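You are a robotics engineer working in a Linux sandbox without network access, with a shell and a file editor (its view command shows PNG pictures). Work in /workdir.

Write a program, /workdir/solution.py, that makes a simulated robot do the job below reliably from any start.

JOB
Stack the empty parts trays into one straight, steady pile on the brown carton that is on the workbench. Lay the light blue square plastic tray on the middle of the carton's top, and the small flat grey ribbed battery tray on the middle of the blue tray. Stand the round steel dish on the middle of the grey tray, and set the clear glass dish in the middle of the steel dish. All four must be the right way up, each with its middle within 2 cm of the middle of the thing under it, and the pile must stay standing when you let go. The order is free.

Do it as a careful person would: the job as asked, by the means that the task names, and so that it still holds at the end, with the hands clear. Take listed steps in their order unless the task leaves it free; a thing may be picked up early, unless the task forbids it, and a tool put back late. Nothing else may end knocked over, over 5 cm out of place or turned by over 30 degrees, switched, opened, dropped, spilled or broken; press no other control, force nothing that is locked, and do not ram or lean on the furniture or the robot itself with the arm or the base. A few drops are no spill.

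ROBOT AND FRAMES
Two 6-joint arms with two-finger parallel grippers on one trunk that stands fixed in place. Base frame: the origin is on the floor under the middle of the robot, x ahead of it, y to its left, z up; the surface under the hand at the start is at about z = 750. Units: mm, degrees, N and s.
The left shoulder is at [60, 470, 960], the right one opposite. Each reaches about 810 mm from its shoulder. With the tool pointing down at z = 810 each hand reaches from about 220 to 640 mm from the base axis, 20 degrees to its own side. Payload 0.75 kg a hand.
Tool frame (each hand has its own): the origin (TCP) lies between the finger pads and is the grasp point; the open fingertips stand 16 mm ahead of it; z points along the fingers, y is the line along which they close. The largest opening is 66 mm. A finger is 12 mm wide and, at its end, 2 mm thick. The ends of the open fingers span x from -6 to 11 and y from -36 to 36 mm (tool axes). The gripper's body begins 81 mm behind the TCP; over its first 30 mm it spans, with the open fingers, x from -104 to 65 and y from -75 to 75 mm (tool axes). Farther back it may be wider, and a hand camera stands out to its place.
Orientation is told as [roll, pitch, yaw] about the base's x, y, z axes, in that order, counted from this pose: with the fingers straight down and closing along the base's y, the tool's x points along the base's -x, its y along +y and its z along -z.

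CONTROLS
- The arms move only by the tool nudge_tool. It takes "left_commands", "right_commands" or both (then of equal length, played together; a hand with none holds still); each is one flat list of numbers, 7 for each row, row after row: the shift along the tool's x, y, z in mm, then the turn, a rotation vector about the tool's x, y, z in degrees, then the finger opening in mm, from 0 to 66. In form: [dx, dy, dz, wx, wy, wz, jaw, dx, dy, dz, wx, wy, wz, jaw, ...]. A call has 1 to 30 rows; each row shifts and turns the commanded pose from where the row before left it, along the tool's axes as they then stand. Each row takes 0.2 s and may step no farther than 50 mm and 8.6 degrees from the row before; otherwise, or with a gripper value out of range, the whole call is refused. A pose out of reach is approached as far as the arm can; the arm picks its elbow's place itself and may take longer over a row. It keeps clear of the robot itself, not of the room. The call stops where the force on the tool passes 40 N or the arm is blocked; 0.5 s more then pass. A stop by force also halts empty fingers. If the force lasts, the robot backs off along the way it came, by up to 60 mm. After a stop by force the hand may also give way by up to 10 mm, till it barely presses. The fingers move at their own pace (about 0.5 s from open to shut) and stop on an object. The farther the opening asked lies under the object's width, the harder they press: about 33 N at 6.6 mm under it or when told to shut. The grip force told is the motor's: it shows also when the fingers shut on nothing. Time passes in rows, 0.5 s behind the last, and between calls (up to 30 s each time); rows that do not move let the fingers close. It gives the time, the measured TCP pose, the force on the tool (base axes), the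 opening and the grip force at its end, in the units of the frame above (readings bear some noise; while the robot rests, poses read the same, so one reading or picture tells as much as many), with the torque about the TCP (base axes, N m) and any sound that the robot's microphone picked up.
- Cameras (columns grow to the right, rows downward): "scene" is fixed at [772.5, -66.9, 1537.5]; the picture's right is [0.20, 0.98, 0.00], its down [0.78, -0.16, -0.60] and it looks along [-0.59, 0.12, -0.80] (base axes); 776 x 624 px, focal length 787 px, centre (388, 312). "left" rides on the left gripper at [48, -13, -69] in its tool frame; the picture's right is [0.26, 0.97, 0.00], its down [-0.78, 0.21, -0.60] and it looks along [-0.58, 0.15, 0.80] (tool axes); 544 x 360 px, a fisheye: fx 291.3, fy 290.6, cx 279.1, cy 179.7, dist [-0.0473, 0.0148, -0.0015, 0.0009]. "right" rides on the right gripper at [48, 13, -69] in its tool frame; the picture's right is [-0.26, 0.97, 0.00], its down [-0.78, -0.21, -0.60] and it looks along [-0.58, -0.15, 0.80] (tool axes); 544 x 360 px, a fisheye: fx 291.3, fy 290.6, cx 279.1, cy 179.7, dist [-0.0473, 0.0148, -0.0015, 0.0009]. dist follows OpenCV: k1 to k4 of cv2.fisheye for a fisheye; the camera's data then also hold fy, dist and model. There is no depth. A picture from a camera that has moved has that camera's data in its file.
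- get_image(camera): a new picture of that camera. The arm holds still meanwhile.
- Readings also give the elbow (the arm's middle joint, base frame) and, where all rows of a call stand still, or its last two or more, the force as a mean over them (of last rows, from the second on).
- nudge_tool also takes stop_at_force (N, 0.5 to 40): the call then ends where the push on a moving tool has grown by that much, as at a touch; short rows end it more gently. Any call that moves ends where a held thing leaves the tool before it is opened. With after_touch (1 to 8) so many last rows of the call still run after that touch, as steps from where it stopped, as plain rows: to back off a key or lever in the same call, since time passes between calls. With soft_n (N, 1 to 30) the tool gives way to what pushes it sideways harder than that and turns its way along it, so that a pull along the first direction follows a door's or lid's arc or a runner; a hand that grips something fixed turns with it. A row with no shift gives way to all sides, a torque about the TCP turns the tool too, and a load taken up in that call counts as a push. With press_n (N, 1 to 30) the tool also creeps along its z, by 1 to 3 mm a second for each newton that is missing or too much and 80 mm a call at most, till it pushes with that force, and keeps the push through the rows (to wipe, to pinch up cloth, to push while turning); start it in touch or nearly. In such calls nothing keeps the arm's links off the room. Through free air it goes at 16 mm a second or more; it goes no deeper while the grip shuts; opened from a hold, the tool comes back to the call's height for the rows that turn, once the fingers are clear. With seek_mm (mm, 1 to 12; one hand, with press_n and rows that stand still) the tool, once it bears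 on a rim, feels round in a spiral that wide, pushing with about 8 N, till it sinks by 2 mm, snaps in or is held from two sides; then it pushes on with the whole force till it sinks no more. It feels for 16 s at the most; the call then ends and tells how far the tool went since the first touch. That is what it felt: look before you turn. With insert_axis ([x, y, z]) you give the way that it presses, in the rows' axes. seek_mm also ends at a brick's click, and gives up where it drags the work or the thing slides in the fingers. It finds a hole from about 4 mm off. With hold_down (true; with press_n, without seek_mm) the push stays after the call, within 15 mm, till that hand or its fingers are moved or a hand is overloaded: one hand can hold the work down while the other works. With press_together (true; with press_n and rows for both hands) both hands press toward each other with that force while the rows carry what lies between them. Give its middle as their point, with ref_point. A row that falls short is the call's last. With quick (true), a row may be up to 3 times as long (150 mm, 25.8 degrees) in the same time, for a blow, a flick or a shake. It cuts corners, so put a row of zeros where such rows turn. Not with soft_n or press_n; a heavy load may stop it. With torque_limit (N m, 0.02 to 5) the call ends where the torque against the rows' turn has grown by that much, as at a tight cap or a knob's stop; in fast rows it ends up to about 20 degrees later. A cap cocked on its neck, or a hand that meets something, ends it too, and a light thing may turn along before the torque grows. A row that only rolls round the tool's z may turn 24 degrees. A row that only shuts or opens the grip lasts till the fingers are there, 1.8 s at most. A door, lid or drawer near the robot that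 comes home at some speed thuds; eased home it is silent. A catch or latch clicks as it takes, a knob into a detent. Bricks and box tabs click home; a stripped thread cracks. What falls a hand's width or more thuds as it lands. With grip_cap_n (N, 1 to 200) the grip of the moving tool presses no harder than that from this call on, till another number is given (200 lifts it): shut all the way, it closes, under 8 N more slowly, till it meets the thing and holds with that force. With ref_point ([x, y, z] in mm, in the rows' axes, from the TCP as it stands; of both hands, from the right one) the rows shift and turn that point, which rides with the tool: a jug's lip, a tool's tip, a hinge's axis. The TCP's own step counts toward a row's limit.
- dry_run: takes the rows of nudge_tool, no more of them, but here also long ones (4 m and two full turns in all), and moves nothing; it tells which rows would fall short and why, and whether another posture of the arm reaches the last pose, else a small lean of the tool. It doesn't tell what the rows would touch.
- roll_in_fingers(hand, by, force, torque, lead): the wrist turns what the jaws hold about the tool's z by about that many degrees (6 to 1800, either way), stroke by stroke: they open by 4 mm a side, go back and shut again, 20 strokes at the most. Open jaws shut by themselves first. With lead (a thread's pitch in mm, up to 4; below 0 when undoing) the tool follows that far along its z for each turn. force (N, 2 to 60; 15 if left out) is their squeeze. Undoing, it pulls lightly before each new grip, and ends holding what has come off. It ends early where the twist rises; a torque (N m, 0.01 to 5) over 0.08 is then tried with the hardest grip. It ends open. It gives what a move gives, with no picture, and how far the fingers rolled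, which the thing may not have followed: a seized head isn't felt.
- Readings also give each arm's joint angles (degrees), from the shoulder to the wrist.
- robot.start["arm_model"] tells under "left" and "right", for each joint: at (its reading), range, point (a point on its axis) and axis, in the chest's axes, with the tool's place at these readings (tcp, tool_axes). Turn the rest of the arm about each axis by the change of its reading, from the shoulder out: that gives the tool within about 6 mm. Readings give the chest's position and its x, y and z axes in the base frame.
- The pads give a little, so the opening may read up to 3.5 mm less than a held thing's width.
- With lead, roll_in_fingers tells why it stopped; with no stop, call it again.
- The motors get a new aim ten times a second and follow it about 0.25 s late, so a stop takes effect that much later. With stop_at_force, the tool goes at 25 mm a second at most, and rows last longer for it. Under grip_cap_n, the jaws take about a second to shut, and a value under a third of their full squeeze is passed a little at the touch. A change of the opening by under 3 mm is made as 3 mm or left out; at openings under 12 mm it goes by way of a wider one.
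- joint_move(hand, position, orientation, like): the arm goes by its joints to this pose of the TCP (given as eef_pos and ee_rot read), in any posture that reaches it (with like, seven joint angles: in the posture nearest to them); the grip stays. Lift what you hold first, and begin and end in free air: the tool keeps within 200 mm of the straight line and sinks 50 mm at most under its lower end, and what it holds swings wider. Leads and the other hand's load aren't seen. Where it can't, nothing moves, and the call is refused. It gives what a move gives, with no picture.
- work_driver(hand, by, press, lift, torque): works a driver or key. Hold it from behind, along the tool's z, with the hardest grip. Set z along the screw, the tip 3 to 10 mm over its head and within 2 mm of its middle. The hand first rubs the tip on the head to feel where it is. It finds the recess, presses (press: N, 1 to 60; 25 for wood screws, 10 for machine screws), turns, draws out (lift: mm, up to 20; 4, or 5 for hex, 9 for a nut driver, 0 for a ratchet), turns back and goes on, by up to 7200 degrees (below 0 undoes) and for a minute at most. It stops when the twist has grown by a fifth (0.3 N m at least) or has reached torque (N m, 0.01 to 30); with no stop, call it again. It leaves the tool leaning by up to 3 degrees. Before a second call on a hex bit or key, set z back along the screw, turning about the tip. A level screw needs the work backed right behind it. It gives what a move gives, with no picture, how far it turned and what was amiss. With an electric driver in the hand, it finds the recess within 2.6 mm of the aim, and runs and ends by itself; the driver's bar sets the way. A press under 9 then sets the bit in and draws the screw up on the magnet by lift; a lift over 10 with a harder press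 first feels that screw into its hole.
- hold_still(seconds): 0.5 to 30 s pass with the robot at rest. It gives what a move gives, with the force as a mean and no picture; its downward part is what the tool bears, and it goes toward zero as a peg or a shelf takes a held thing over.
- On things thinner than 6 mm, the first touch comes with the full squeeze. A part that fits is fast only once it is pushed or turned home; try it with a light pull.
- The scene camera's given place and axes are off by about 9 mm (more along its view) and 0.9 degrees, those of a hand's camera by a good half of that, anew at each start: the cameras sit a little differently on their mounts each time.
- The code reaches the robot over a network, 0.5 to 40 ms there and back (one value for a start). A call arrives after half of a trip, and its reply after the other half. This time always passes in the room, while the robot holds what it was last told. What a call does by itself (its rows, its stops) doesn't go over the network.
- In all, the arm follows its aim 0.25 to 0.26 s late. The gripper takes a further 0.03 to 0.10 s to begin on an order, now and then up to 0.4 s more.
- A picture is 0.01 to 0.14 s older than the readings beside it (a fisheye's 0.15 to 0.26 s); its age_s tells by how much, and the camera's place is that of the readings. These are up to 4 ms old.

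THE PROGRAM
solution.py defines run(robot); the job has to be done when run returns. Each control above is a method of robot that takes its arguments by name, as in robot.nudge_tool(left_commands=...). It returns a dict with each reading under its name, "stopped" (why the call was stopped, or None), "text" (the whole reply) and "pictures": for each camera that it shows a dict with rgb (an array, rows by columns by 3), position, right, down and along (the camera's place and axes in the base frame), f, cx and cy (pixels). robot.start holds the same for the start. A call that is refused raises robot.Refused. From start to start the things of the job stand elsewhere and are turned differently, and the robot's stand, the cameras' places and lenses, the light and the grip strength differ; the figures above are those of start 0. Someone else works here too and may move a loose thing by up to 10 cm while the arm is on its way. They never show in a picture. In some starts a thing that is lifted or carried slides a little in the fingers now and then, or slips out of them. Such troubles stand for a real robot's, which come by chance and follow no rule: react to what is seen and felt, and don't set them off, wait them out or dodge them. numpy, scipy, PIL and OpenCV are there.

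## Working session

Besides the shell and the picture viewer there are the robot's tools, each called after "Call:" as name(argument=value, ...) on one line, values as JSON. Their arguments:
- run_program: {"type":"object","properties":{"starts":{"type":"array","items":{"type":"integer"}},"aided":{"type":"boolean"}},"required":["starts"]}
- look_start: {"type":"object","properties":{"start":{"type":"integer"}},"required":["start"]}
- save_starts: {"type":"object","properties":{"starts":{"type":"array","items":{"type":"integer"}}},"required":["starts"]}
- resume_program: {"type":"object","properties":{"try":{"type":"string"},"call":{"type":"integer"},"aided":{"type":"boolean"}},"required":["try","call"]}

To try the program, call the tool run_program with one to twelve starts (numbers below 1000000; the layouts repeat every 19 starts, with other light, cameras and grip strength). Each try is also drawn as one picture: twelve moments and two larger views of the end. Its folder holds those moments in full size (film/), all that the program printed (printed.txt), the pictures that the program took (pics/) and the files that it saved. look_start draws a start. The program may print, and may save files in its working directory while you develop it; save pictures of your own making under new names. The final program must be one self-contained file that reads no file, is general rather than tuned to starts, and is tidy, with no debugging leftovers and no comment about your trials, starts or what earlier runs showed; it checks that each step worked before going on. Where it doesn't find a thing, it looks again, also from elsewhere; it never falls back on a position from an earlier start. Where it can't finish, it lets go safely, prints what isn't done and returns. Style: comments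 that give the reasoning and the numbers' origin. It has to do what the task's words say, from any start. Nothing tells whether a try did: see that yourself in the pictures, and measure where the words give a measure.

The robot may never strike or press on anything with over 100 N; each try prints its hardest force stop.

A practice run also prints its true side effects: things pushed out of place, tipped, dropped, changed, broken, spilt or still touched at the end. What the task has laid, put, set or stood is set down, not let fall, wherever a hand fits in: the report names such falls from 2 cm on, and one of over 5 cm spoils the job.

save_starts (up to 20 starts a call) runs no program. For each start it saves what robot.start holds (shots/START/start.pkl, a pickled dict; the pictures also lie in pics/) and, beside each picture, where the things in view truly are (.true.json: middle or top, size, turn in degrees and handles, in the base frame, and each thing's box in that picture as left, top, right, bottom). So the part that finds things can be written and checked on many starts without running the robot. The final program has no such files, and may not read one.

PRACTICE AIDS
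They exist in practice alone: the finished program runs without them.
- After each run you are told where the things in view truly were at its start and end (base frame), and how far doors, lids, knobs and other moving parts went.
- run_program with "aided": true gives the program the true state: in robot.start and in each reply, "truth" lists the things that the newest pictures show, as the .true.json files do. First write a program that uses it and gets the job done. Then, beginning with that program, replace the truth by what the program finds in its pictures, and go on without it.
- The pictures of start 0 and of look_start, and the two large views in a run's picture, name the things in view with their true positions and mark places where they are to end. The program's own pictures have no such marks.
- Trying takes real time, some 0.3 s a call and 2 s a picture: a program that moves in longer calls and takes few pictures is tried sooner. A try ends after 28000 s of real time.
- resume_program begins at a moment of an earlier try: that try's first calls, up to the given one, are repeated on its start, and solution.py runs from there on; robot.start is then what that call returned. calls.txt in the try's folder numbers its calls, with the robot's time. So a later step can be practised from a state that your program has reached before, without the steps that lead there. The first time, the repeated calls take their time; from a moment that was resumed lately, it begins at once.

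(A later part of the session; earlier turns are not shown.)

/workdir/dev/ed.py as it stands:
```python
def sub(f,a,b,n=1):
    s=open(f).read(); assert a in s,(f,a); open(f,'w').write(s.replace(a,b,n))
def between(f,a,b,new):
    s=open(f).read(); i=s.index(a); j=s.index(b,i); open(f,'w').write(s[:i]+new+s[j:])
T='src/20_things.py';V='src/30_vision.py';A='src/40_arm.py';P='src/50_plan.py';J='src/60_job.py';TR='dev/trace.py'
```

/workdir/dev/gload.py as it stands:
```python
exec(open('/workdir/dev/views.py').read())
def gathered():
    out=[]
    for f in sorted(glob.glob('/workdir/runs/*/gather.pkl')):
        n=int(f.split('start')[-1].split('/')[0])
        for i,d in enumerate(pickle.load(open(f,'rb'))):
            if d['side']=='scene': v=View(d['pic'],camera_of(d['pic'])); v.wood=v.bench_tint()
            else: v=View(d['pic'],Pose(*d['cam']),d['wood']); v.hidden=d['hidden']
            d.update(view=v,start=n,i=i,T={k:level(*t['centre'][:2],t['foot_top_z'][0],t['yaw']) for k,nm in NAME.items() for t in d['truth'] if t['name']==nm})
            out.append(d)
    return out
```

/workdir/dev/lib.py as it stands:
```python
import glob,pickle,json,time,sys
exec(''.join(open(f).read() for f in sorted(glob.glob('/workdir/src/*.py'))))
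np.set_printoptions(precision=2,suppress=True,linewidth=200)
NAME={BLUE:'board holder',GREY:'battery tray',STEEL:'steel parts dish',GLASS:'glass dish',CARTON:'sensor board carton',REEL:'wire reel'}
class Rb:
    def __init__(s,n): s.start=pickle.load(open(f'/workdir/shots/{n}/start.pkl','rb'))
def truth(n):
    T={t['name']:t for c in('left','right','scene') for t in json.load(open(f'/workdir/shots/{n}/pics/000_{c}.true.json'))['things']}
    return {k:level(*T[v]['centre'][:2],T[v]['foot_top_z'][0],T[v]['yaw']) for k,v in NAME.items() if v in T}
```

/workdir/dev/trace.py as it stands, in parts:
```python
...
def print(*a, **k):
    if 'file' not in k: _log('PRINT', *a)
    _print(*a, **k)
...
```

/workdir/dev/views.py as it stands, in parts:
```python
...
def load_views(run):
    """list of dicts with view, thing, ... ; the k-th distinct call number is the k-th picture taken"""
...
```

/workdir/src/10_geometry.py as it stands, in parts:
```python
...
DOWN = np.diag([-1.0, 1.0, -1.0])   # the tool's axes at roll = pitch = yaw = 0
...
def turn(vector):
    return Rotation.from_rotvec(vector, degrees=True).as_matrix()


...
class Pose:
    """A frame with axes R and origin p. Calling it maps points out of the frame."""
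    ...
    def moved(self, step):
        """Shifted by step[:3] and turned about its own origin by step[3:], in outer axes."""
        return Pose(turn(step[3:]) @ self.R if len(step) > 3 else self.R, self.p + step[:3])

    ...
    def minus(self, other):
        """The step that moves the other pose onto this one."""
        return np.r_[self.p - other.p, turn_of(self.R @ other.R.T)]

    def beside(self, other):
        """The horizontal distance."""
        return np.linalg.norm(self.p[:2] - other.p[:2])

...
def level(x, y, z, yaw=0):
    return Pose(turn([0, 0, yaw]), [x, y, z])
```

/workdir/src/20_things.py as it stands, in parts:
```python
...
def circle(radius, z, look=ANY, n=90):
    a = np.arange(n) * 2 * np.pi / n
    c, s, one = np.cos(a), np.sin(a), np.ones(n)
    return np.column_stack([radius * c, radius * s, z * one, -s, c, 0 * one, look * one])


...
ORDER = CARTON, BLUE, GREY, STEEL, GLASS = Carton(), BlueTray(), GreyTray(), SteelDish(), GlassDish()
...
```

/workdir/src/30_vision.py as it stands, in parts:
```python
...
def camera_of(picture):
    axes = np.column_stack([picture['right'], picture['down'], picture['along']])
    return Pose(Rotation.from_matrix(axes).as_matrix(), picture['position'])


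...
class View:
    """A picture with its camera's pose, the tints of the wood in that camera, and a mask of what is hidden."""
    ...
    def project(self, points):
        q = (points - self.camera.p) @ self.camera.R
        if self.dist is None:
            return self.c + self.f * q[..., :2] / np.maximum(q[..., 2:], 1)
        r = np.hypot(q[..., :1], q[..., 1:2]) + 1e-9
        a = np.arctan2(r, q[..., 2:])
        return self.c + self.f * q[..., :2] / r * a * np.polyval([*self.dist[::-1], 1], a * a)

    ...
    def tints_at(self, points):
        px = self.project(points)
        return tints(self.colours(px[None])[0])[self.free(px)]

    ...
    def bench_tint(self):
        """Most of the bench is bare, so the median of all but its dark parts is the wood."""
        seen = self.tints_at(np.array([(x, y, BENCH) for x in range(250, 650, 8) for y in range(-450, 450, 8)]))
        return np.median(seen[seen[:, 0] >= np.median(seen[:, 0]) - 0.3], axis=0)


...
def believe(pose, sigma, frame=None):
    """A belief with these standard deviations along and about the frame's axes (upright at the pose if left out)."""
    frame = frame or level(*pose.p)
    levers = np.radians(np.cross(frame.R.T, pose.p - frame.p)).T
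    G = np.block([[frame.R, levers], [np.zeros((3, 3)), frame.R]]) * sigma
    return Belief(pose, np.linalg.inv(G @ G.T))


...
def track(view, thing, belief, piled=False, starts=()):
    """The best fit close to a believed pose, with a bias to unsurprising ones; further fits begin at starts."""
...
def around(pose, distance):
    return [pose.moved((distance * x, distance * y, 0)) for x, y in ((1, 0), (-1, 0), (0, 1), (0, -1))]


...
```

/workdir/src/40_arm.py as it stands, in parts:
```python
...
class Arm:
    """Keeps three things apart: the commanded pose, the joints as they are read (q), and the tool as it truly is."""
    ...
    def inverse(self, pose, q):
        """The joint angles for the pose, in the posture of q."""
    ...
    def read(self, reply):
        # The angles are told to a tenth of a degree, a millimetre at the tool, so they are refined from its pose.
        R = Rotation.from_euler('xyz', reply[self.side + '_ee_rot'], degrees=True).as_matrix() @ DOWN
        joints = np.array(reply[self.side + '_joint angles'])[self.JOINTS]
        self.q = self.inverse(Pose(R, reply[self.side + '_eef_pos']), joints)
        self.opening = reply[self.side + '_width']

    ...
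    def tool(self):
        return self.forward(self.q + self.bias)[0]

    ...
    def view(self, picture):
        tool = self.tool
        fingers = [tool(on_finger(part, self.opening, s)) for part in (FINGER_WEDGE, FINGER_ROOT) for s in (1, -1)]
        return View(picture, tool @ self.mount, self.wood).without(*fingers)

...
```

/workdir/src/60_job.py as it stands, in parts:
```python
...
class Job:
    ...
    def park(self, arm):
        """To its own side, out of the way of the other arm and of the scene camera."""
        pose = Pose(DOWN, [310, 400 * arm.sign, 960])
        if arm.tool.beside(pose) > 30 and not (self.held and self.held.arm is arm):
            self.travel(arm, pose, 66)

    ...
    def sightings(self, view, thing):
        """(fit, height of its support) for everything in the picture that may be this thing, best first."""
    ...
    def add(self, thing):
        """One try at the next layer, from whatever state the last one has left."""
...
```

View /tmp/m.png

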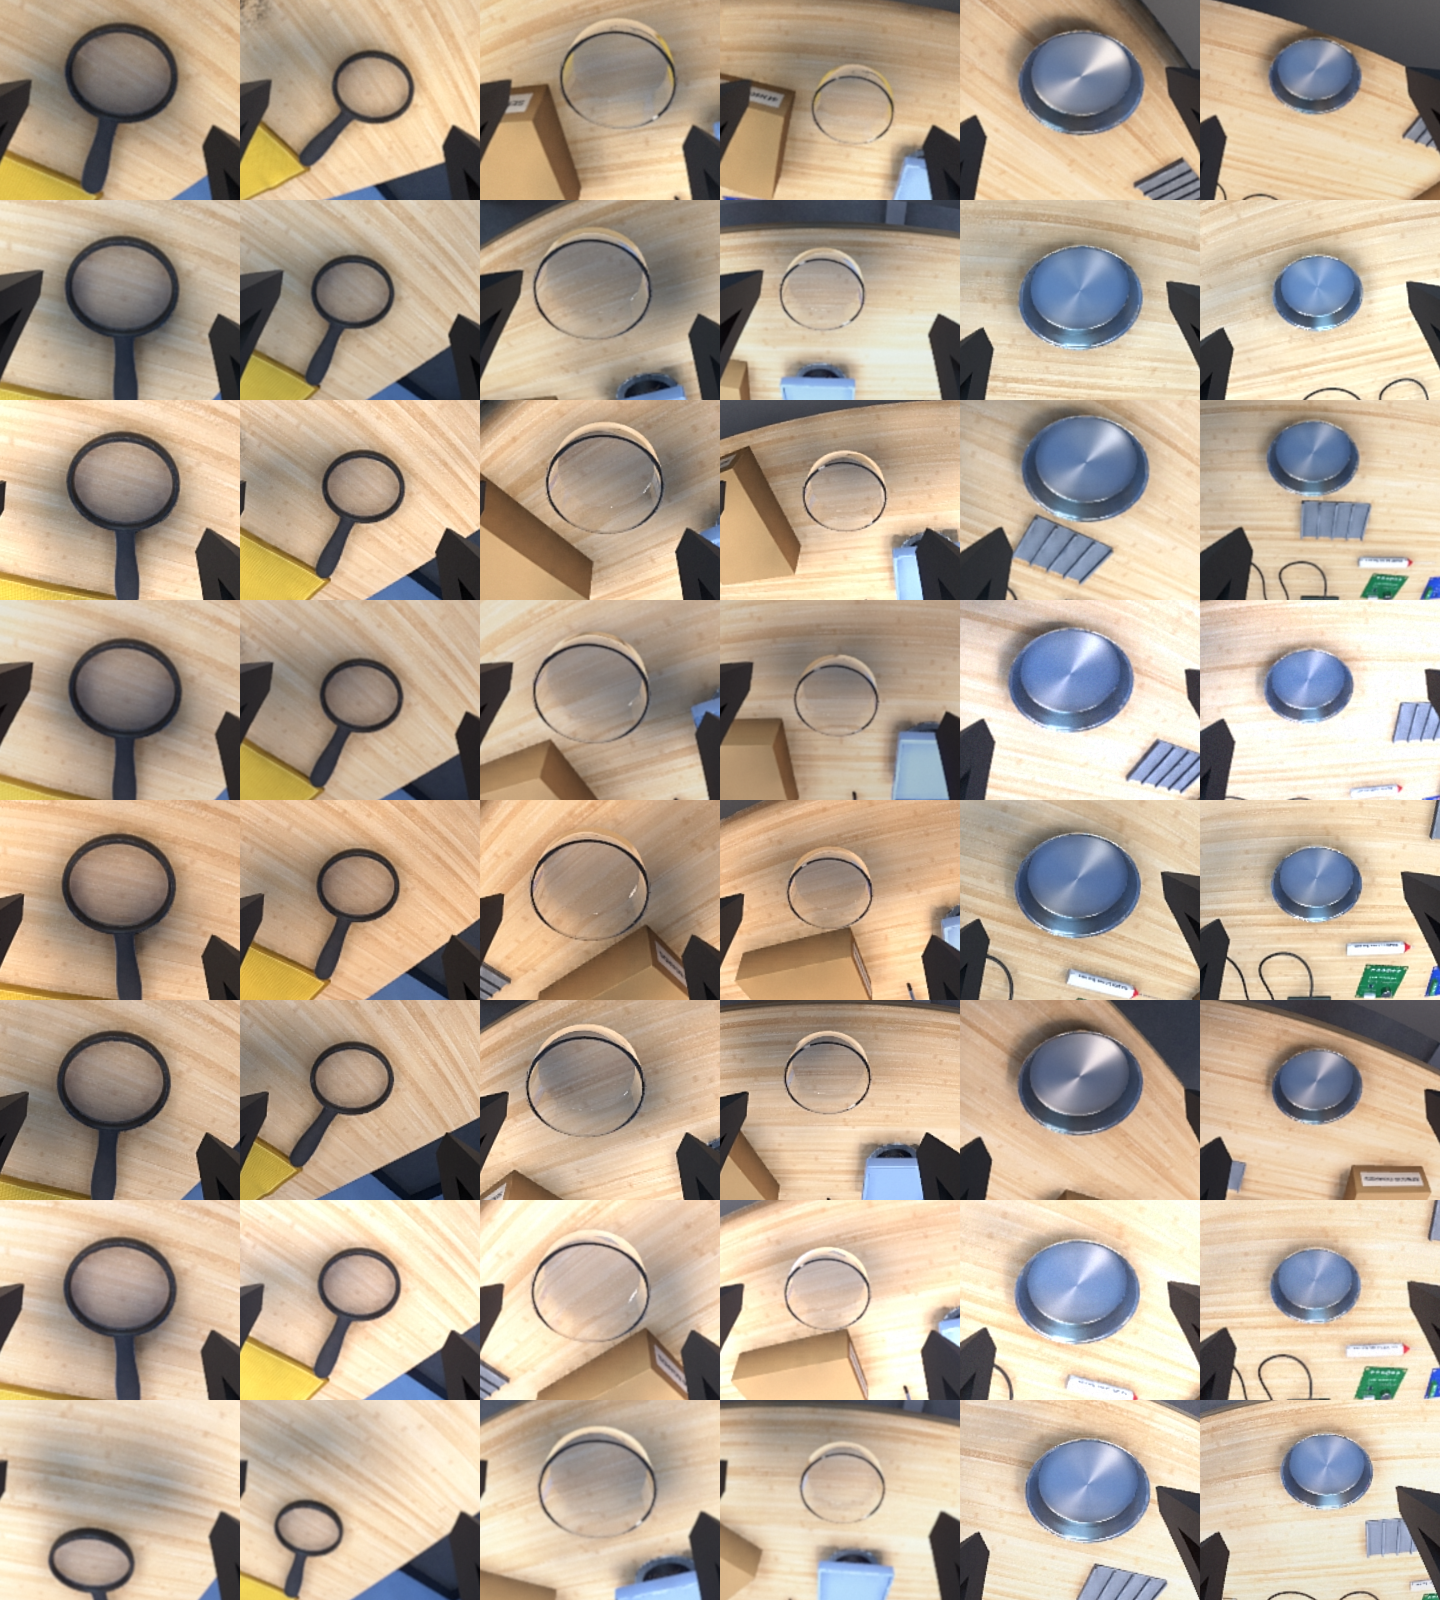

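View /tmp/s.png

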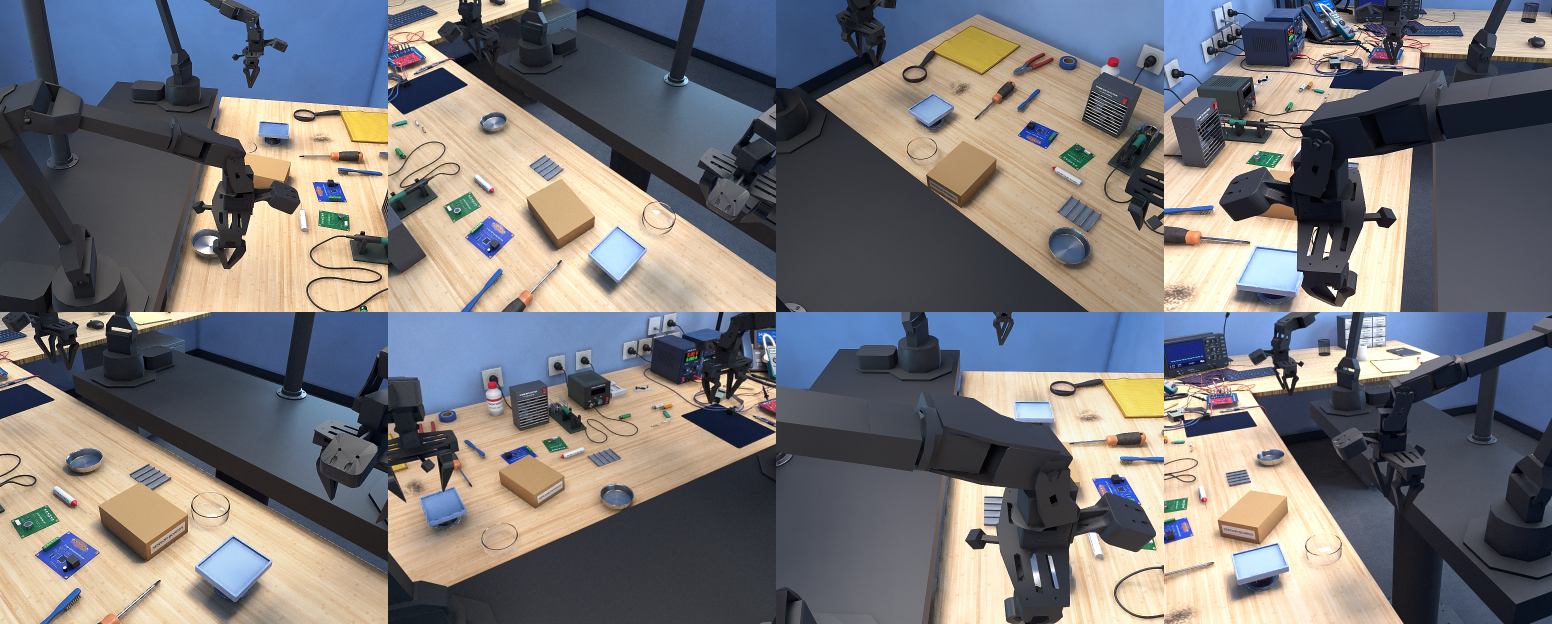

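```bash
cd /workdir; cat > /tmp/park.py <<'E'
exec(open('/workdir/dev/lib.py').read())
st=Rb(200)
arms=[Arm(st,s) for s in('left','right')]
def chain(arm,q):
    so=Pose(np.eye(3),np.zeros(3)); P=[]
    for p,a,an in zip(arm.points,arm.axes,q-arm.home):
        P.append(so(p)); R=turn(a*an); so=so@Pose(R,p-R@p)
    return P,so@arm.home_tool
def spheres(arm,tool):
    q=arm.q
    for k in np.linspace(0,1,8)[1:]: q=arm.inverse(arm.tool.moved(k*tool.minus(arm.tool)),q)
    P,t=chain(arm,q); S=[]
    for a,b,r in((P[0]-[0,0,60],P[1],65),(P[1],P[2],42),(P[2],P[4],48),(P[4],t([0,0,-80]),55),(t([0,0,-80]),t([0,0,0]),35),(t([60,0,-90]),t([-100,0,-100]),35)):
        S+=[(*(a+(b-a)*k),r) for k in np.linspace(0,1,12)]
    return np.array(S),q
cams=[]
for f in sorted(glob.glob('/workdir/shots/*/pics/000_scene.json')+glob.glob('/workdir/runs/02[01]*/pics/000_scene.json')):
    cams.append((f.split('/')[3],np.array(json.load(open(f))['position'])))
G=np.array([(x,y,770) for x in range(220,581,30) for y in range(-380,421,30)],float)
def hid(S,c):
    d=G-c; d/=np.linalg.norm(d,axis=1,keepdims=True); r=S[:,:3]-c
    t=d@r.T; dist2=(r**2).sum(1)[None]-t**2
    return ((dist2<S[:,3]**2)&(t>0)).any(1)
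for x,y,z,yaw in [(310,400,960,0),(200,470,1000,0),(230,600,980,30),(190,640,980,50),(150,660,980,60),(110,680,980,75),(60,680,980,90),(150,620,1000,60)]:
    SS=[spheres(a,Pose(turn([0,0,yaw*a.sign])@DOWN,[x,y*a.sign,z])) for a in arms]; S=np.vstack([s for s,q in SS])
    h=np.array([hid(S,c).mean() for n,c in cams]); o=np.argsort(-h)[:6]
    print((x,y,z,yaw),'q',SS[0][1].round(),'mean %.3f'%h.mean(),' '.join('%s:%.2f'%(cams[i][0][-3:],h[i]) for i in o),'maxy %.0f'%(S[:,1]+S[:,3]).max())
E
python3 /tmp/park.py
cat > /tmp/col.py <<'E'
exec(open('/workdir/dev/gload.py').read())
def feats(v,pose):
    thing=STEEL
    grid = np.mgrid[-1:1:19j, -1:1:19j].reshape(2, -1).T * thing.half * 0.6
    ins = v.tints_at(pose(np.c_[grid, np.full(len(grid), thing.height)]))
    rim = v.tints_at(pose(np.vstack([circle(r, 25)[:, :3] for r in range(38, 45, 2)])))
    out = v.tints_at(pose(np.vstack([circle(r, 25)[:, :3] for r in range(54, 62, 3)])))
    if min(len(ins),len(rim),len(out))<15: return None
    i,r,o=(np.median(a,0) for a in (ins,rim,out))
    return [i[0],i[1]-v.wood[1],i[1]-o[1],i[2]-v.wood[2],i[0]-o[0],r[0]-o[0],r[0]-i[0],r[1]-o[1]]
def fitat(v,p):
    F=[track(v,STEEL,believe(q,(12,12,10,3,3,6)),False,around(q,10)) for q in [p,*around(p,18)]]
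    return max(F,key=quality)
R={}
for d in gathered():
    for t in d['truth']:
        if t['name'] in('magnifying glass','steel parts dish','glass dish'):
            p=level(*t['centre'][:2],750)
            if 'magn' in t['name']: p=level(t['centre'][0]-42,t['centre'][1]-15,743)
            f=fitat(d['view'],p); x=feats(d['view'],f.pose)
            if x and f.score>0.5 and f.seen>0.5: R.setdefault((t['name'][:5],'scene' if d['side']=='scene' else 'near' if np.linalg.norm(d['view'].camera.p-p.p)<340 else 'far'),[]).append([f.score]+x)
for n in sorted(int(s.split('/')[-1]) for s in glob.glob('/workdir/shots/*')):
    pic=Rb(n).start['pictures']['scene']; v=View(pic,camera_of(pic)); v.wood=v.bench_tint(); T=truth(n)
    f=fitat(v,T[STEEL]); x=feats(v,f.pose)
    if x and f.score>0.5 and f.seen>0.5: R.setdefault(('steel','scene'),[]).append([f.score]+x)
import os
for run in sorted(os.listdir('/workdir/runs')):
    if run[:3]<'012' or not os.path.exists(f'/workdir/runs/{run}/views.pkl'): continue
    try: V=load_views(run)
    except Exception as e: continue
    for d in V:
        if d['kind']=='sight' and d['side']!='scene' and d['thing'] is STEEL and d['truth'] and d['truth']['foot_top_z'][0]<760:
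            p=level(*d['truth']['centre'][:2],750)
            if np.linalg.norm(d['view'].camera.p-p.p)>340: continue
            f=fitat(d['view'],p); x=feats(d['view'],f.pose)
            if x and f.score>0.5: R.setdefault(('steel','near'),[]).append([f.score]+x)
print('score light blue-wood blue-out green light-out rim-out rim-in rimblue-out')
for k,a in sorted(R.items()):
    a=np.array(a); print(k,len(a)); print('   min',a.min(0)); print('   p10',np.percentile(a,10,axis=0)); print('   med',np.median(a,0)); print('   max',a.max(0))
E
python3 /tmp/col.py
```

```text
(310, 400, 960, 0) q [ 16. -15. 126.   0.  70.  16.] mean 0.046 228:0.81 207:0.72 103:0.54 109:0.48 118:0.42 208:0.11 maxy 535
(200, 470, 1000, 0) q [ -0. -43. 137.  -0.  86.  -0.] mean 0.013 207:0.36 239:0.31 103:0.18 228:0.14 115:0.11 109:0.07 maxy 535
(230, 600, 980, 30) q [-37. -26. 130.  -0.  75.  -7.] mean 0.015 115:0.63 207:0.32 239:0.30 103:0.11 118:0.05 217:0.03 maxy 685
(190, 640, 980, 50) q [-53. -26. 130.   0.  75.  -3.] mean 0.012 115:0.68 239:0.29 21:0.06 201:0.05 217:0.05 12:0.04 maxy 752
(150, 660, 980, 60) q [-65. -26. 131.  -0.  75.  -5.] mean 0.014 115:0.69 239:0.28 21:0.11 201:0.09 12:0.07 217:0.06 maxy 782
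(110, 680, 980, 75) q [-77. -25. 130.  -0.  75.  -2.] mean 0.012 115:0.53 239:0.25 21:0.13 201:0.10 12:0.08 217:0.05 maxy 812
(60, 680, 980, 90) q [-90. -26. 131.   0.  76.  -0.] mean 0.012 115:0.45 239:0.24 21:0.16 201:0.11 12:0.10 217:0.05 maxy 815
(150, 620, 1000, 60) q [-59. -35. 133.   0.  82.   1.] mean 0.023 115:0.99 239:0.52 217:0.15 108:0.12 201:0.12 12:0.12 maxy 742
score light blue-wood blue-out green light-out rim-out rim-in rimblue-out
('magni', 'far') 2
   min [ 0.59  5.28  0.13 -0.29 -0.06  0.28  0.14 -0.14 -0.15]
   p10 [ 0.59  5.28  0.14 -0.28 -0.05  0.3   0.15 -0.14 -0.15]
   med [ 0.59  5.31  0.22 -0.23 -0.04  0.34  0.2  -0.14 -0.14]
   max [ 0.6   5.35  0.31 -0.16 -0.02  0.4   0.25 -0.14 -0.12]
('magni', 'near') 26
   min [ 0.5   4.85 -0.1   0.   -0.07 -0.3  -0.96 -0.92  0.15]
   p10 [ 0.58  4.88 -0.04  0.03 -0.05 -0.26 -0.94 -0.87  0.18]
   med [ 0.67  5.05  0.06  0.1  -0.04 -0.08 -0.88 -0.77  0.27]
   max [ 0.75  5.43  0.22  0.22 -0.01  0.01 -0.81 -0.66  0.32]
('magni', 'scene') 1
   min [ 0.69  5.23  0.08  0.09 -0.05 -0.17 -0.76 -0.59  0.17]
   p10 [ 0.69  5.23  0.08  0.09 -0.05 -0.17 -0.76 -0.59  0.17]
   med [ 0.69  5.23  0.08  0.09 -0.05 -0.17 -0.76 -0.59  0.17]
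   max [ 0.69  5.23  0.08  0.09 -0.05 -0.17 -0.76 -0.59  0.17]
('steel', 'far') 3
   min [ 0.87  4.66  0.43  0.44 -0.09 -0.59 -0.52  0.02  0.35]
   p10 [ 0.87  4.67  0.43  0.45 -0.08 -0.58 -0.5   0.03  0.36]
   med [ 0.87  4.71  0.43  0.51 -0.07 -0.55 -0.44  0.07  0.41]
   max [ 0.94  4.92  0.55  0.62 -0.05 -0.29 -0.27  0.11  0.63]
('steel', 'near') 64
   min [ 0.7   4.72  0.29  0.36 -0.09 -0.55 -0.57 -0.26  0.46]
   p10 [ 0.83  4.77  0.47  0.55 -0.07 -0.41 -0.55 -0.18  0.51]
   med [ 0.85  4.93  0.62  0.65 -0.06 -0.35 -0.49 -0.14  0.59]
   max [ 0.9   5.22  0.72  0.77 -0.04 -0.16 -0.33 -0.01  0.68]
('steel', 'scene') 85
   min [ 0.54  4.53  0.03  0.05 -0.08 -0.6  -0.62 -0.72  0.23]
   p10 [ 0.66  4.76  0.26  0.22 -0.06 -0.46 -0.47 -0.57  0.3 ]
   med [ 0.79  5.14  0.38  0.38 -0.03  0.05 -0.33 -0.29  0.44]
   max [ 0.91  5.6   0.67  0.67 -0.01  0.74  0.32  0.15  0.63]
```

```bash
cd /workdir; cat >> /tmp/col.py <<'E'
a=np.array(R[('steel','scene')]); print(a[a[:,3]<0.33][np.argsort(a[a[:,3]<0.33][:,3])])
E
python3 /tmp/col.py | tail -n +27
cat >> /tmp/park.py <<'E'
print()
A=Pose(DOWN,[310,400,960]);
for n,c in cams:
    out=[]
    for a in arms:
        t=Pose(DOWN,[310,400*a.sign,960]); u=Pose(turn([0,0,50*a.sign])@DOWN,[190,640*a.sign,980])
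        def ang(t):
            r=[t.p+[0,0,100]-c,np.array([400,0,750])-c]; return np.degrees(np.arccos(r[0]@r[1]/np.prod(np.linalg.norm(r,axis=1))))
        h=[hid(spheres(a,p)[0],c).mean() for p in (t,u)]
        if h[0]>0.01 or ang(t)<33: out.append('%s ang %.0f/%.0f hid %.2f/%.2f'%(a.side,ang(t),ang(u),*h))
    if out: print(n,c.round(),*out)
E
python3 /tmp/park.py | tail -n +9
python3 - <<'E'
exec(open('/workdir/dev/gload.py').read())
d=[d for d in gathered() if d['kind']=='scene' and d['start']==201][0]; v=d['view']
im=d['pic']['rgb'][...,::-1].copy(); im=np.clip(im*1.6,0,255).astype(np.uint8)
for y in (800,900,1000,1100,1200):
    px=v.project(np.array([(x,y,0.) for x in range(200,1100,20)]))
    for p in px: cv2.circle(im,tuple(p.astype(int)),1,(0,255,0),-1)
    cv2.putText(im,str(y),tuple(px[20].astype(int)),0,0.4,(0,255,255))
cv2.imwrite('/tmp/m.png',im[:360,:500])
E
```

```text
('steel', 'scene') 85
   min [ 0.54  4.53  0.03  0.05 -0.08 -0.6  -0.62 -0.72  0.23]
   p10 [ 0.66  4.76  0.26  0.22 -0.06 -0.46 -0.47 -0.57  0.3 ]
   med [ 0.79  5.14  0.38  0.38 -0.03  0.05 -0.33 -0.29  0.44]
   max [ 0.91  5.6   0.67  0.67 -0.01  0.74  0.32  0.15  0.63]
[[ 0.65  5.6   0.03  0.05 -0.02  0.38  0.02 -0.37  0.23]
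 [ 0.67  5.6   0.11  0.11 -0.03  0.53  0.02 -0.52  0.26]
 [ 0.74  5.6   0.1   0.16 -0.03  0.07 -0.3  -0.37  0.28]
 [ 0.75  5.58  0.21  0.17 -0.01  0.43 -0.29 -0.72  0.35]
 [ 0.66  5.6   0.23  0.18 -0.04  0.3  -0.24 -0.54  0.31]
 [ 0.66  5.56  0.2   0.2  -0.01  0.27 -0.39 -0.66  0.33]
 [ 0.74  5.6   0.25  0.22 -0.01  0.19 -0.27 -0.46  0.27]
 [ 0.73  5.58  0.26  0.22 -0.02  0.29 -0.3  -0.6   0.31]
 [ 0.8   5.6   0.26  0.22 -0.03  0.25 -0.36 -0.61  0.33]
 [ 0.71  5.6   0.25  0.22 -0.03  0.19 -0.27 -0.46  0.28]
 [ 0.65  5.54  0.3   0.22 -0.04  0.37 -0.23 -0.6   0.32]
 [ 0.67  5.57  0.28  0.23 -0.02  0.74  0.09 -0.65  0.28]
 [ 0.72  5.6   0.29  0.23 -0.02  0.37 -0.21 -0.58  0.3 ]
 [ 0.71  5.58  0.26  0.24 -0.02  0.14 -0.27 -0.41  0.28]
 [ 0.68  5.44  0.29  0.25 -0.03  0.39 -0.17 -0.56  0.33]
 [ 0.75  5.57  0.29  0.25 -0.03  0.21 -0.35 -0.56  0.37]
 [ 0.54  5.14  0.33  0.25 -0.03  0.64  0.32 -0.32  0.36]
 [ 0.75  5.59  0.38  0.26 -0.05  0.57 -0.08 -0.66  0.28]
 [ 0.78  5.48  0.28  0.27 -0.03  0.23 -0.39 -0.62  0.39]
 [ 0.75  5.43  0.3   0.27 -0.04  0.06 -0.4  -0.45  0.4 ]
 [ 0.77  5.3   0.33  0.29 -0.02  0.2  -0.33 -0.54  0.34]
 [ 0.75  5.49  0.29  0.29 -0.02  0.34 -0.21 -0.55  0.36]
 [ 0.7   5.48  0.28  0.29 -0.03  0.2  -0.32 -0.52  0.39]
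 [ 0.79  5.6   0.29  0.3  -0.02  0.22 -0.26 -0.48  0.34]
 [ 0.77  5.19  0.4   0.31 -0.03  0.15 -0.22 -0.37  0.4 ]
 [ 0.78  5.39  0.31  0.32 -0.03  0.06 -0.33 -0.39  0.42]
 [ 0.74  5.43  0.3   0.32 -0.02  0.2  -0.32 -0.52  0.39]
 [ 0.79  5.4   0.36  0.33 -0.02  0.07 -0.4  -0.47  0.41]]

020_start100 [ 777.  507. 1358.] right ang 29/33 hid 0.00/0.00
020_start101 [ 895.   -3. 1571.] left ang 32/43 hid 0.00/0.00 right ang 32/43 hid 0.00/0.00
020_start103 [ 318.  837. 1296.] left ang 7/32 hid 0.54/0.00 right ang 23/27 hid 0.00/0.00
020_start104 [ 856. -510. 1368.] left ang 28/32 hid 0.00/0.00 right ang 32/52 hid 0.00/0.00
020_start105 [ 790. -296. 1565.] left ang 31/38 hid 0.00/0.00 right ang 32/49 hid 0.00/0.00
020_start106 [ 681.  479. 1432.] left ang 32/57 hid 0.02/0.00 right ang 30/35 hid 0.00/0.00
020_start107 [ 686. -446. 1534.] left ang 30/36 hid 0.00/0.00 right ang 30/52 hid 0.02/0.00
020_start108 [-263. -388. 1401.] left ang 29/39 hid 0.00/0.00 right ang 27/48 hid 0.01/0.01
020_start109 [ 347. -730. 1370.] left ang 25/30 hid 0.00/0.00 right ang 8/44 hid 0.48/0.00
021_start110 [ 652. -525. 1490.] left ang 29/34 hid 0.00/0.00 right ang 28/53 hid 0.04/0.00
021_start111 [ 789.  508. 1358.] right ang 29/33 hid 0.00/0.00
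021_start112 [ 660. -365. 1554.] left ang 31/38 hid 0.00/0.00 right ang 32/53 hid 0.01/0.00
021_start113 [ 802.  548. 1407.] left ang 30/52 hid 0.00/0.00 right ang 27/31 hid 0.00/0.00
021_start114 [ 673.  585. 1313.] left ang 32/60 hid 0.00/0.00 right ang 28/31 hid 0.00/0.00
021_start115 [ -75. -456. 1350.] left ang 31/40 hid 0.00/0.00 right ang 28/57 hid 0.06/0.68
021_start117 [ 866. -347. 1587.] left ang 28/35 hid 0.00/0.00 right ang 29/46 hid 0.00/0.00
021_start118 [ 338. -973. 1513.] left ang 20/24 hid 0.00/0.00 right ang 5/23 hid 0.42/0.00
10 [ 804. -120. 1600.] left ang 32/42 hid 0.00/0.00 right ang 33/46 hid 0.00/0.00
12 [-165.  368. 1523.] left ang 26/47 hid 0.04/0.04 right ang 29/40 hid 0.00/0.00
13 [ 700. -912. 1569.] left ang 20/24 hid 0.00/0.00 right ang 15/33 hid 0.05/0.00
14 [ 899. -512. 1321.] left ang 27/31 hid 0.00/0.00
15 [ 851. -132. 1559.] left ang 32/41 hid 0.00/0.00
16 [ 948. -774. 1556.] left ang 21/25 hid 0.00/0.00 right ang 20/37 hid 0.00/0.00
17 [ 829.  506. 1310.] right ang 28/32 hid 0.00/0.00
18 [ 826.  443. 1480.] left ang 31/50 hid 0.00/0.00 right ang 29/34 hid 0.00/0.00
2 [ 670. -461. 1437.] left ang 31/36 hid 0.00/0.00 right ang 33/57 hid 0.02/0.00
20 [ 797.  412. 1436.] right ang 30/36 hid 0.00/0.00
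200 [ 750.  451. 1455.] left ang 32/54 hid 0.01/0.00 right ang 30/35 hid 0.00/0.00
201 [-158. -386. 1526.] left ang 29/39 hid 0.00/0.00 right ang 25/46 hid 0.03/0.05
202 [ 512.  634. 1372.] left ang 22/57 hid 0.11/0.00 right ang 28/32 hid 0.00/0.00
203 [ 669.  313. 1574.] left ang 32/52 hid 0.01/0.00 right ang 32/40 hid 0.00/0.00
204 [ 807. -488. 1444.] left ang 28/33 hid 0.00/0.00 right ang 31/51 hid 0.00/0.00
205 [ 742. -355. 1556.] left ang 30/37 hid 0.00/0.00 right ang 31/50 hid 0.01/0.00
206 [ 889. -734. 1647.] left ang 21/26 hid 0.00/0.00 right ang 20/36 hid 0.01/0.00
207 [ 235.  708. 1321.] left ang 1/41 hid 0.72/0.02 right ang 26/31 hid 0.00/0.00
208 [ 511. -672. 1371.] left ang 26/30 hid 0.00/0.00 right ang 20/54 hid 0.11/0.00
209 [ 768.  514. 1307.] right ang 29/32 hid 0.00/0.00
21 [ -86. -387. 1457.] left ang 31/41 hid 0.00/0.00 right ang 28/53 hid 0.03/0.06
210 [ 895.  680. 1676.] left ang 20/37 hid 0.01/0.00 right ang 22/27 hid 0.00/0.00
212 [1016.  407. 1640.] left ang 25/40 hid 0.00/0.00 right ang 25/31 hid 0.00/0.00
213 [ 502.  625. 1513.] left ang 19/48 hid 0.10/0.00 right ang 27/32 hid 0.00/0.00
214 [ 702.  540. 1375.] left ang 32/57 hid 0.01/0.00 right ang 29/33 hid 0.00/0.00
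215 [ 937. -459. 1313.] left ang 28/32 hid 0.00/0.00
216 [ 783. -682. 1628.] left ang 23/28 hid 0.00/0.00 right ang 20/39 hid 0.03/0.00
217 [-288.  412. 1396.] left ang 26/46 hid 0.02/0.05 right ang 28/38 hid 0.00/0.00
218 [ 546. -471. 1588.] left ang 29/36 hid 0.00/0.00 right ang 26/50 hid 0.05/0.00
219 [ 797. -566. 1365.] left ang 27/31 hid 0.00/0.00 right ang 31/53 hid 0.00/0.00
22 [ 802.  405. 1517.] left ang 31/50 hid 0.01/0.00 right ang 29/35 hid 0.00/0.00
220 [ 703. -353. 1513.] left ang 32/39 hid 0.00/0.00
221 [ 779. -566. 1345.] left ang 27/31 hid 0.00/0.00 right ang 32/55 hid 0.00/0.00
222 [ 765.  433. 1432.] right ang 30/35 hid 0.00/0.00
223 [ 821.   92. 1589.] right ang 32/42 hid 0.00/0.00
224 [ 618.  501. 1487.] left ang 28/54 hid 0.05/0.00 right ang 29/35 hid 0.00/0.00
225 [ 844. -321. 1479.] left ang 31/37 hid 0.00/0.00
226 [ 850. -280. 1462.] left ang 32/39 hid 0.00/0.00
227 [ 721. -559. 1414.] left ang 28/32 hid 0.00/0.00 right ang 29/54 hid 0.01/0.00
228 [ 267. -636. 1346.] left ang 28/34 hid 0.00/0.00 right ang 8/53 hid 0.81/0.00
229 [ 768.  338. 1502.] right ang 31/38 hid 0.00/0.00
23 [ 504. -534. 1459.] left ang 30/35 hid 0.00/0.00 right ang 25/57 hid 0.08/0.00
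230 [ 923.  439. 1788.] left ang 22/37 hid 0.01/0.00 right ang 24/30 hid 0.00/0.00
231 [ 635. 1020. 1387.] left ang 14/32 hid 0.06/0.00 right ang 19/21 hid 0.00/0.00
232 [-355.  394. 1448.] left ang 25/42 hid 0.02/0.02 right ang 27/37 hid 0.00/0.00
233 [ 760. -566. 1477.] left ang 27/31 hid 0.00/0.00 right ang 27/49 hid 0.01/0.00
234 [ 718. -554. 1429.] left ang 28/32 hid 0.00/0.00 right ang 29/53 hid 0.01/0.00
235 [ 589. -506. 1379.] left ang 31/36 hid 0.00/0.00 right ang 32/63 hid 0.04/0.00
237 [ 704.  922. 1619.] left ang 14/32 hid 0.05/0.00 right ang 20/24 hid 0.00/0.00
238 [ 773.  490. 1398.] left ang 33/55 hid 0.00/0.00 right ang 29/34 hid 0.00/0.00
239 [-206. -514. 1382.] left ang 28/37 hid 0.00/0.00 right ang 24/45 hid 0.10/0.29
24 [ 830. -371. 1555.] left ang 29/35 hid 0.00/0.00 right ang 30/48 hid 0.00/0.00
25 [ 683. -533. 1473.] left ang 28/33 hid 0.00/0.00 right ang 28/53 hid 0.03/0.00
26 [ 628.  461. 1541.] left ang 28/52 hid 0.04/0.00 right ang 30/36 hid 0.00/0.00
27 [ 949. -549. 1597.] left ang 24/29 hid 0.00/0.00 right ang 24/41 hid 0.00/0.00
28 [ 899.  465. 1395.] left ang 32/50 hid 0.00/0.00 right ang 28/32 hid 0.00/0.00
29 [ 620.  893. 1606.] left ang 13/32 hid 0.08/0.00 right ang 21/25 hid 0.00/0.00
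3 [1066.  611. 1671.] left ang 21/36 hid 0.00/0.00 right ang 21/26 hid 0.00/0.00
30 [ 696. -280. 1555.] left ang 33/41 hid 0.00/0.00
31 [ 877. -880. 1519.] left ang 20/23 hid 0.00/0.00 right ang 18/35 hid 0.00/0.00
32 [ 765.  288. 1529.] right ang 32/39 hid 0.00/0.00
33 [ 598.  382. 1590.] left ang 30/52 hid 0.03/0.00 right ang 31/38 hid 0.00/0.00
34 [ 677. -525. 1476.] left ang 28/34 hid 0.00/0.00 right ang 28/53 hid 0.03/0.00
35 [ 852. -489. 1337.] left ang 28/32 hid 0.00/0.00
36 [ 620.  417. 1551.] left ang 30/53 hid 0.04/0.00 right ang 31/37 hid 0.00/0.00
37 [ 751. -330. 1577.] left ang 30/38 hid 0.00/0.00 right ang 31/49 hid 0.00/0.00
38 [ 602.  526. 1433.] left ang 29/57 hid 0.05/0.00 right ang 30/35 hid 0.00/0.00
4 [ 672.  519. 1501.] left ang 28/52 hid 0.03/0.00 right ang 28/34 hid 0.00/0.00
5 [ 834. -590. 1396.] left ang 26/30 hid 0.00/0.00 right ang 29/50 hid 0.00/0.00
6 [ 767. -479. 1468.] left ang 29/34 hid 0.00/0.00 right ang 31/52 hid 0.01/0.00
7 [ 798. -379. 1335.] left ang 32/37 hid 0.00/0.00
9 [ 840. -248. 1567.] left ang 31/39 hid 0.00/0.00 right ang 32/47 hid 0.00/0.00
```

View /tmp/m.png

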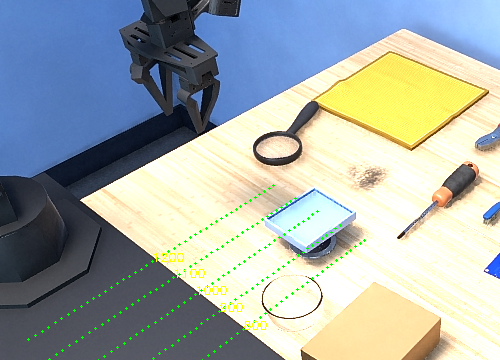

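```bash
cd /workdir; python3 - <<'E'
exec(open('dev/ed.py').read())
between(V,"    if thing is GLASS:\n        # A magnifying","    if light > 5.52","""    if thing.round:
        # A magnifying glass is as round as the dishes, but shows the wood within a broad black rim. That rim is
        # darker than the wood around by 0.75 or more; the steel's wall by 0.6 at most, and then the steel is bluer.
        rim, outside = (view.tints_at(pose(np.vstack([circle(r, thing.height)[:, :3] for r in radii])))
                        for radii in ((38, 40, 42, 44), (54, 57, 60)))
        if len(rim) and len(outside):
            rim, outside = np.median(rim, axis=0), np.median(outside, axis=0)
            if rim[0] < outside[0] - 0.6 and blue < outside[1] + 0.35:
                return False
""")
between(J,"    def park(self, arm):","        if arm.tool.beside(pose) > 30","""    def park(self, arm):
        \"\"\"To its own side, out of the way of the other arm and of the scene camera.

        A camera that stands beside the bench looks right across that place, so on its side the arm swings outward.
        \"\"\"
        pose = Pose(DOWN, [310, 400 * arm.sign, 960])
        x, y, _ = self.robot.start['pictures']['scene']['position']
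        if arm.shoulder[0] < x < 700 and y * arm.sign > 450:
            pose = Pose(turn([0, 0, 50 * arm.sign]) @ DOWN, [190, 640 * arm.sign, 980])
""")
E
cat > dev/confuse.py <<'E'
"""false sightings: python3 dev/confuse.py [runs]"""
exec(open('/workdir/dev/gload.py').read())
from multiprocessing import Pool
import os
C=[]
for d in gathered():
    T=dict(d['T']); T.update(truth(d['start']) if os.path.exists('/workdir/shots/%d'%d['start']) else truth(d['start']%19))
    C.append(('g%d:%d'%(d['start'],d['i']),d['view'],T,ORDER,d['kind']))
if len(sys.argv)>1:
    C=[]
    for run in sorted(os.listdir('/workdir/runs')):
        if run[:3] not in sys.argv[1].split(',') or not os.path.exists(f'/workdir/runs/{run}/views.pkl'): continue
        V=load_views(run); done=set()
        T0=truth(int(run.split('start')[1])%19)
        for d in V:
            # the reel is bare and the round things are still on the bench while the grey tray is worked on
            if d['side']=='left' and d['file'] not in done and d['kind']=='sight' and d['thing'] in (GLASS,CARTON) and any(e['thing'] is GREY and e['side']!='scene' and e['n']<d['n'] for e in V):
                done.add(d['file']); C.append((run+':%d'%d['n'],d['view'],T0,(STEEL,GLASS,GREY),'run'))
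def one(i):
    name,v,T,things,kind=C[i]; out=[]
    for thing in things:
        job=Job.__new__(Job); job.pile=[CARTON]; job.handled=set(); job.where={}
        S=job.sightings(v,thing)
        bad=[f for f,z in S if f.pose.beside(T[thing])>60 and (kind!='run' or f.pose.beside(T[CARTON])>60)]
        if bad and max(f.score for f in bad)>0.52:
            f=max(bad,key=lambda f:f.score); out.append('%s %.2f/%.2f %s reel %.0f'%(thing.name[:5],f.score,f.seen,f.pose.p.round(),f.pose.beside(T[BLUE])))
        if NAME[thing]==kind and not(S and S[0][0].pose.beside(T[thing])<60 and S[0][0].score>0.65): out.append('MISS %s %s'%(thing.name,S and '%.2f'%S[0][0].score))
    return name,out
print(len(C))
with Pool(2) as p:
    for n,o in p.imap(one,range(len(C))):
        if o: print(n,*o,sep=' | ',flush=True)
E
time python3 dev/confuse.py
```

```text
112
g118:0 | blue  0.57/0.66 [ 649. -131.  750.] reel 559
g118:8 | MISS glass dish 0.58
g118:12 | glass 0.56/0.91 [ 518. -295.  753.] reel 675
g200:1 | carto 0.56/0.47 [456. 503. 750.] reel 233
g200:2 | carto 0.53/0.47 [418. 495. 756.] reel 227
g200:7 | blue  0.54/0.92 [510. 247. 773.] reel 64
g200:10 | blue  0.56/0.63 [413. -56. 744.] reel 328 | glass 0.54/1.00 [ 531. -387.  758.] reel 662
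g200:12 | glass 0.55/0.89 [ 561. -385.  750.] reel 664
g201:2 | carto 0.56/0.48 [359. 501. 754.] reel 235
g201:7 | grey  0.55/1.00 [ 606. -208.  755.] reel 520 | glass 0.56/1.00 [ 450. -230.  756.] reel 503
g201:9 | carto 0.58/1.00 [722. 160. 723.] reel 341
g201:13 | glass 0.70/0.44 [ 540. -282.  751.] reel 569
g207:0 | grey  0.58/1.00 [ 698. -267.  737.] reel 592
g207:1 | carto 0.59/0.51 [456. 512. 749.] reel 242
g207:8 | blue  0.59/0.59 [539. 272. 747.] reel 89
g207:10 | grey  0.56/0.95 [594. -28. 749.] reel 331
g207:11 | grey  0.66/0.44 [ 681. -235.  748.] reel 556
g207:12 | glass 0.57/0.87 [ 557. -385.  747.] reel 664
g207:13 | glass 0.60/0.46 [ 538. -399.  754.] reel 675
g209:0 | glass 0.71/0.52 [ 543. -361.  753.] reel 647
g209:2 | carto 0.60/0.43 [363. 492. 750.] reel 225
g209:7 | glass 0.67/1.00 [ 491. -298.  760.] reel 575
g209:9 | glass 0.80/0.62 [ 491. -382.  740.] reel 658
g209:10 | blue  0.57/0.62 [285. -54. 736.] reel 344
g209:13 | carto 0.54/0.56 [ 365. -517.  748.] reel 788
g217:0 | glass 0.53/1.00 [ 538. -227.  756.] reel 604
g217:6 | blue  0.62/0.66 [ 490. -157.  748.] reel 528
g217:10 | glass 0.87/0.53 [ 524. -260.  761.] reel 635
g217:12 | blue  0.57/0.62 [ 444. -121.  738.] reel 491
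g217:13 | glass 0.83/0.44 [ 545. -310.  749.] reel 687
g228:6 | blue  0.53/0.53 [698. 242. 793.] reel 299
g228:7 | glass 0.62/1.00 [ 490. -300.  759.] reel 577
g228:9 | glass 0.70/0.76 [ 489. -383.  742.] reel 659
g228:10 | blue  0.53/0.63 [286. -55. 735.] reel 345
g228:13 | glass 0.76/0.61 [ 513. -404.  753.] reel 683
g231:0 | glass 0.58/1.00 [ 669. -273.  753.] reel 556
g231:1 | carto 0.54/0.58 [483. 500. 751.] reel 239
g231:12 | blue  0.60/0.53 [ 560. -199.  746.] reel 469
g231:13 | glass 0.57/0.42 [ 652. -412.  756.] reel 689
real	3m25.606s
user	6m34.993s
sys	0m7.383s
```

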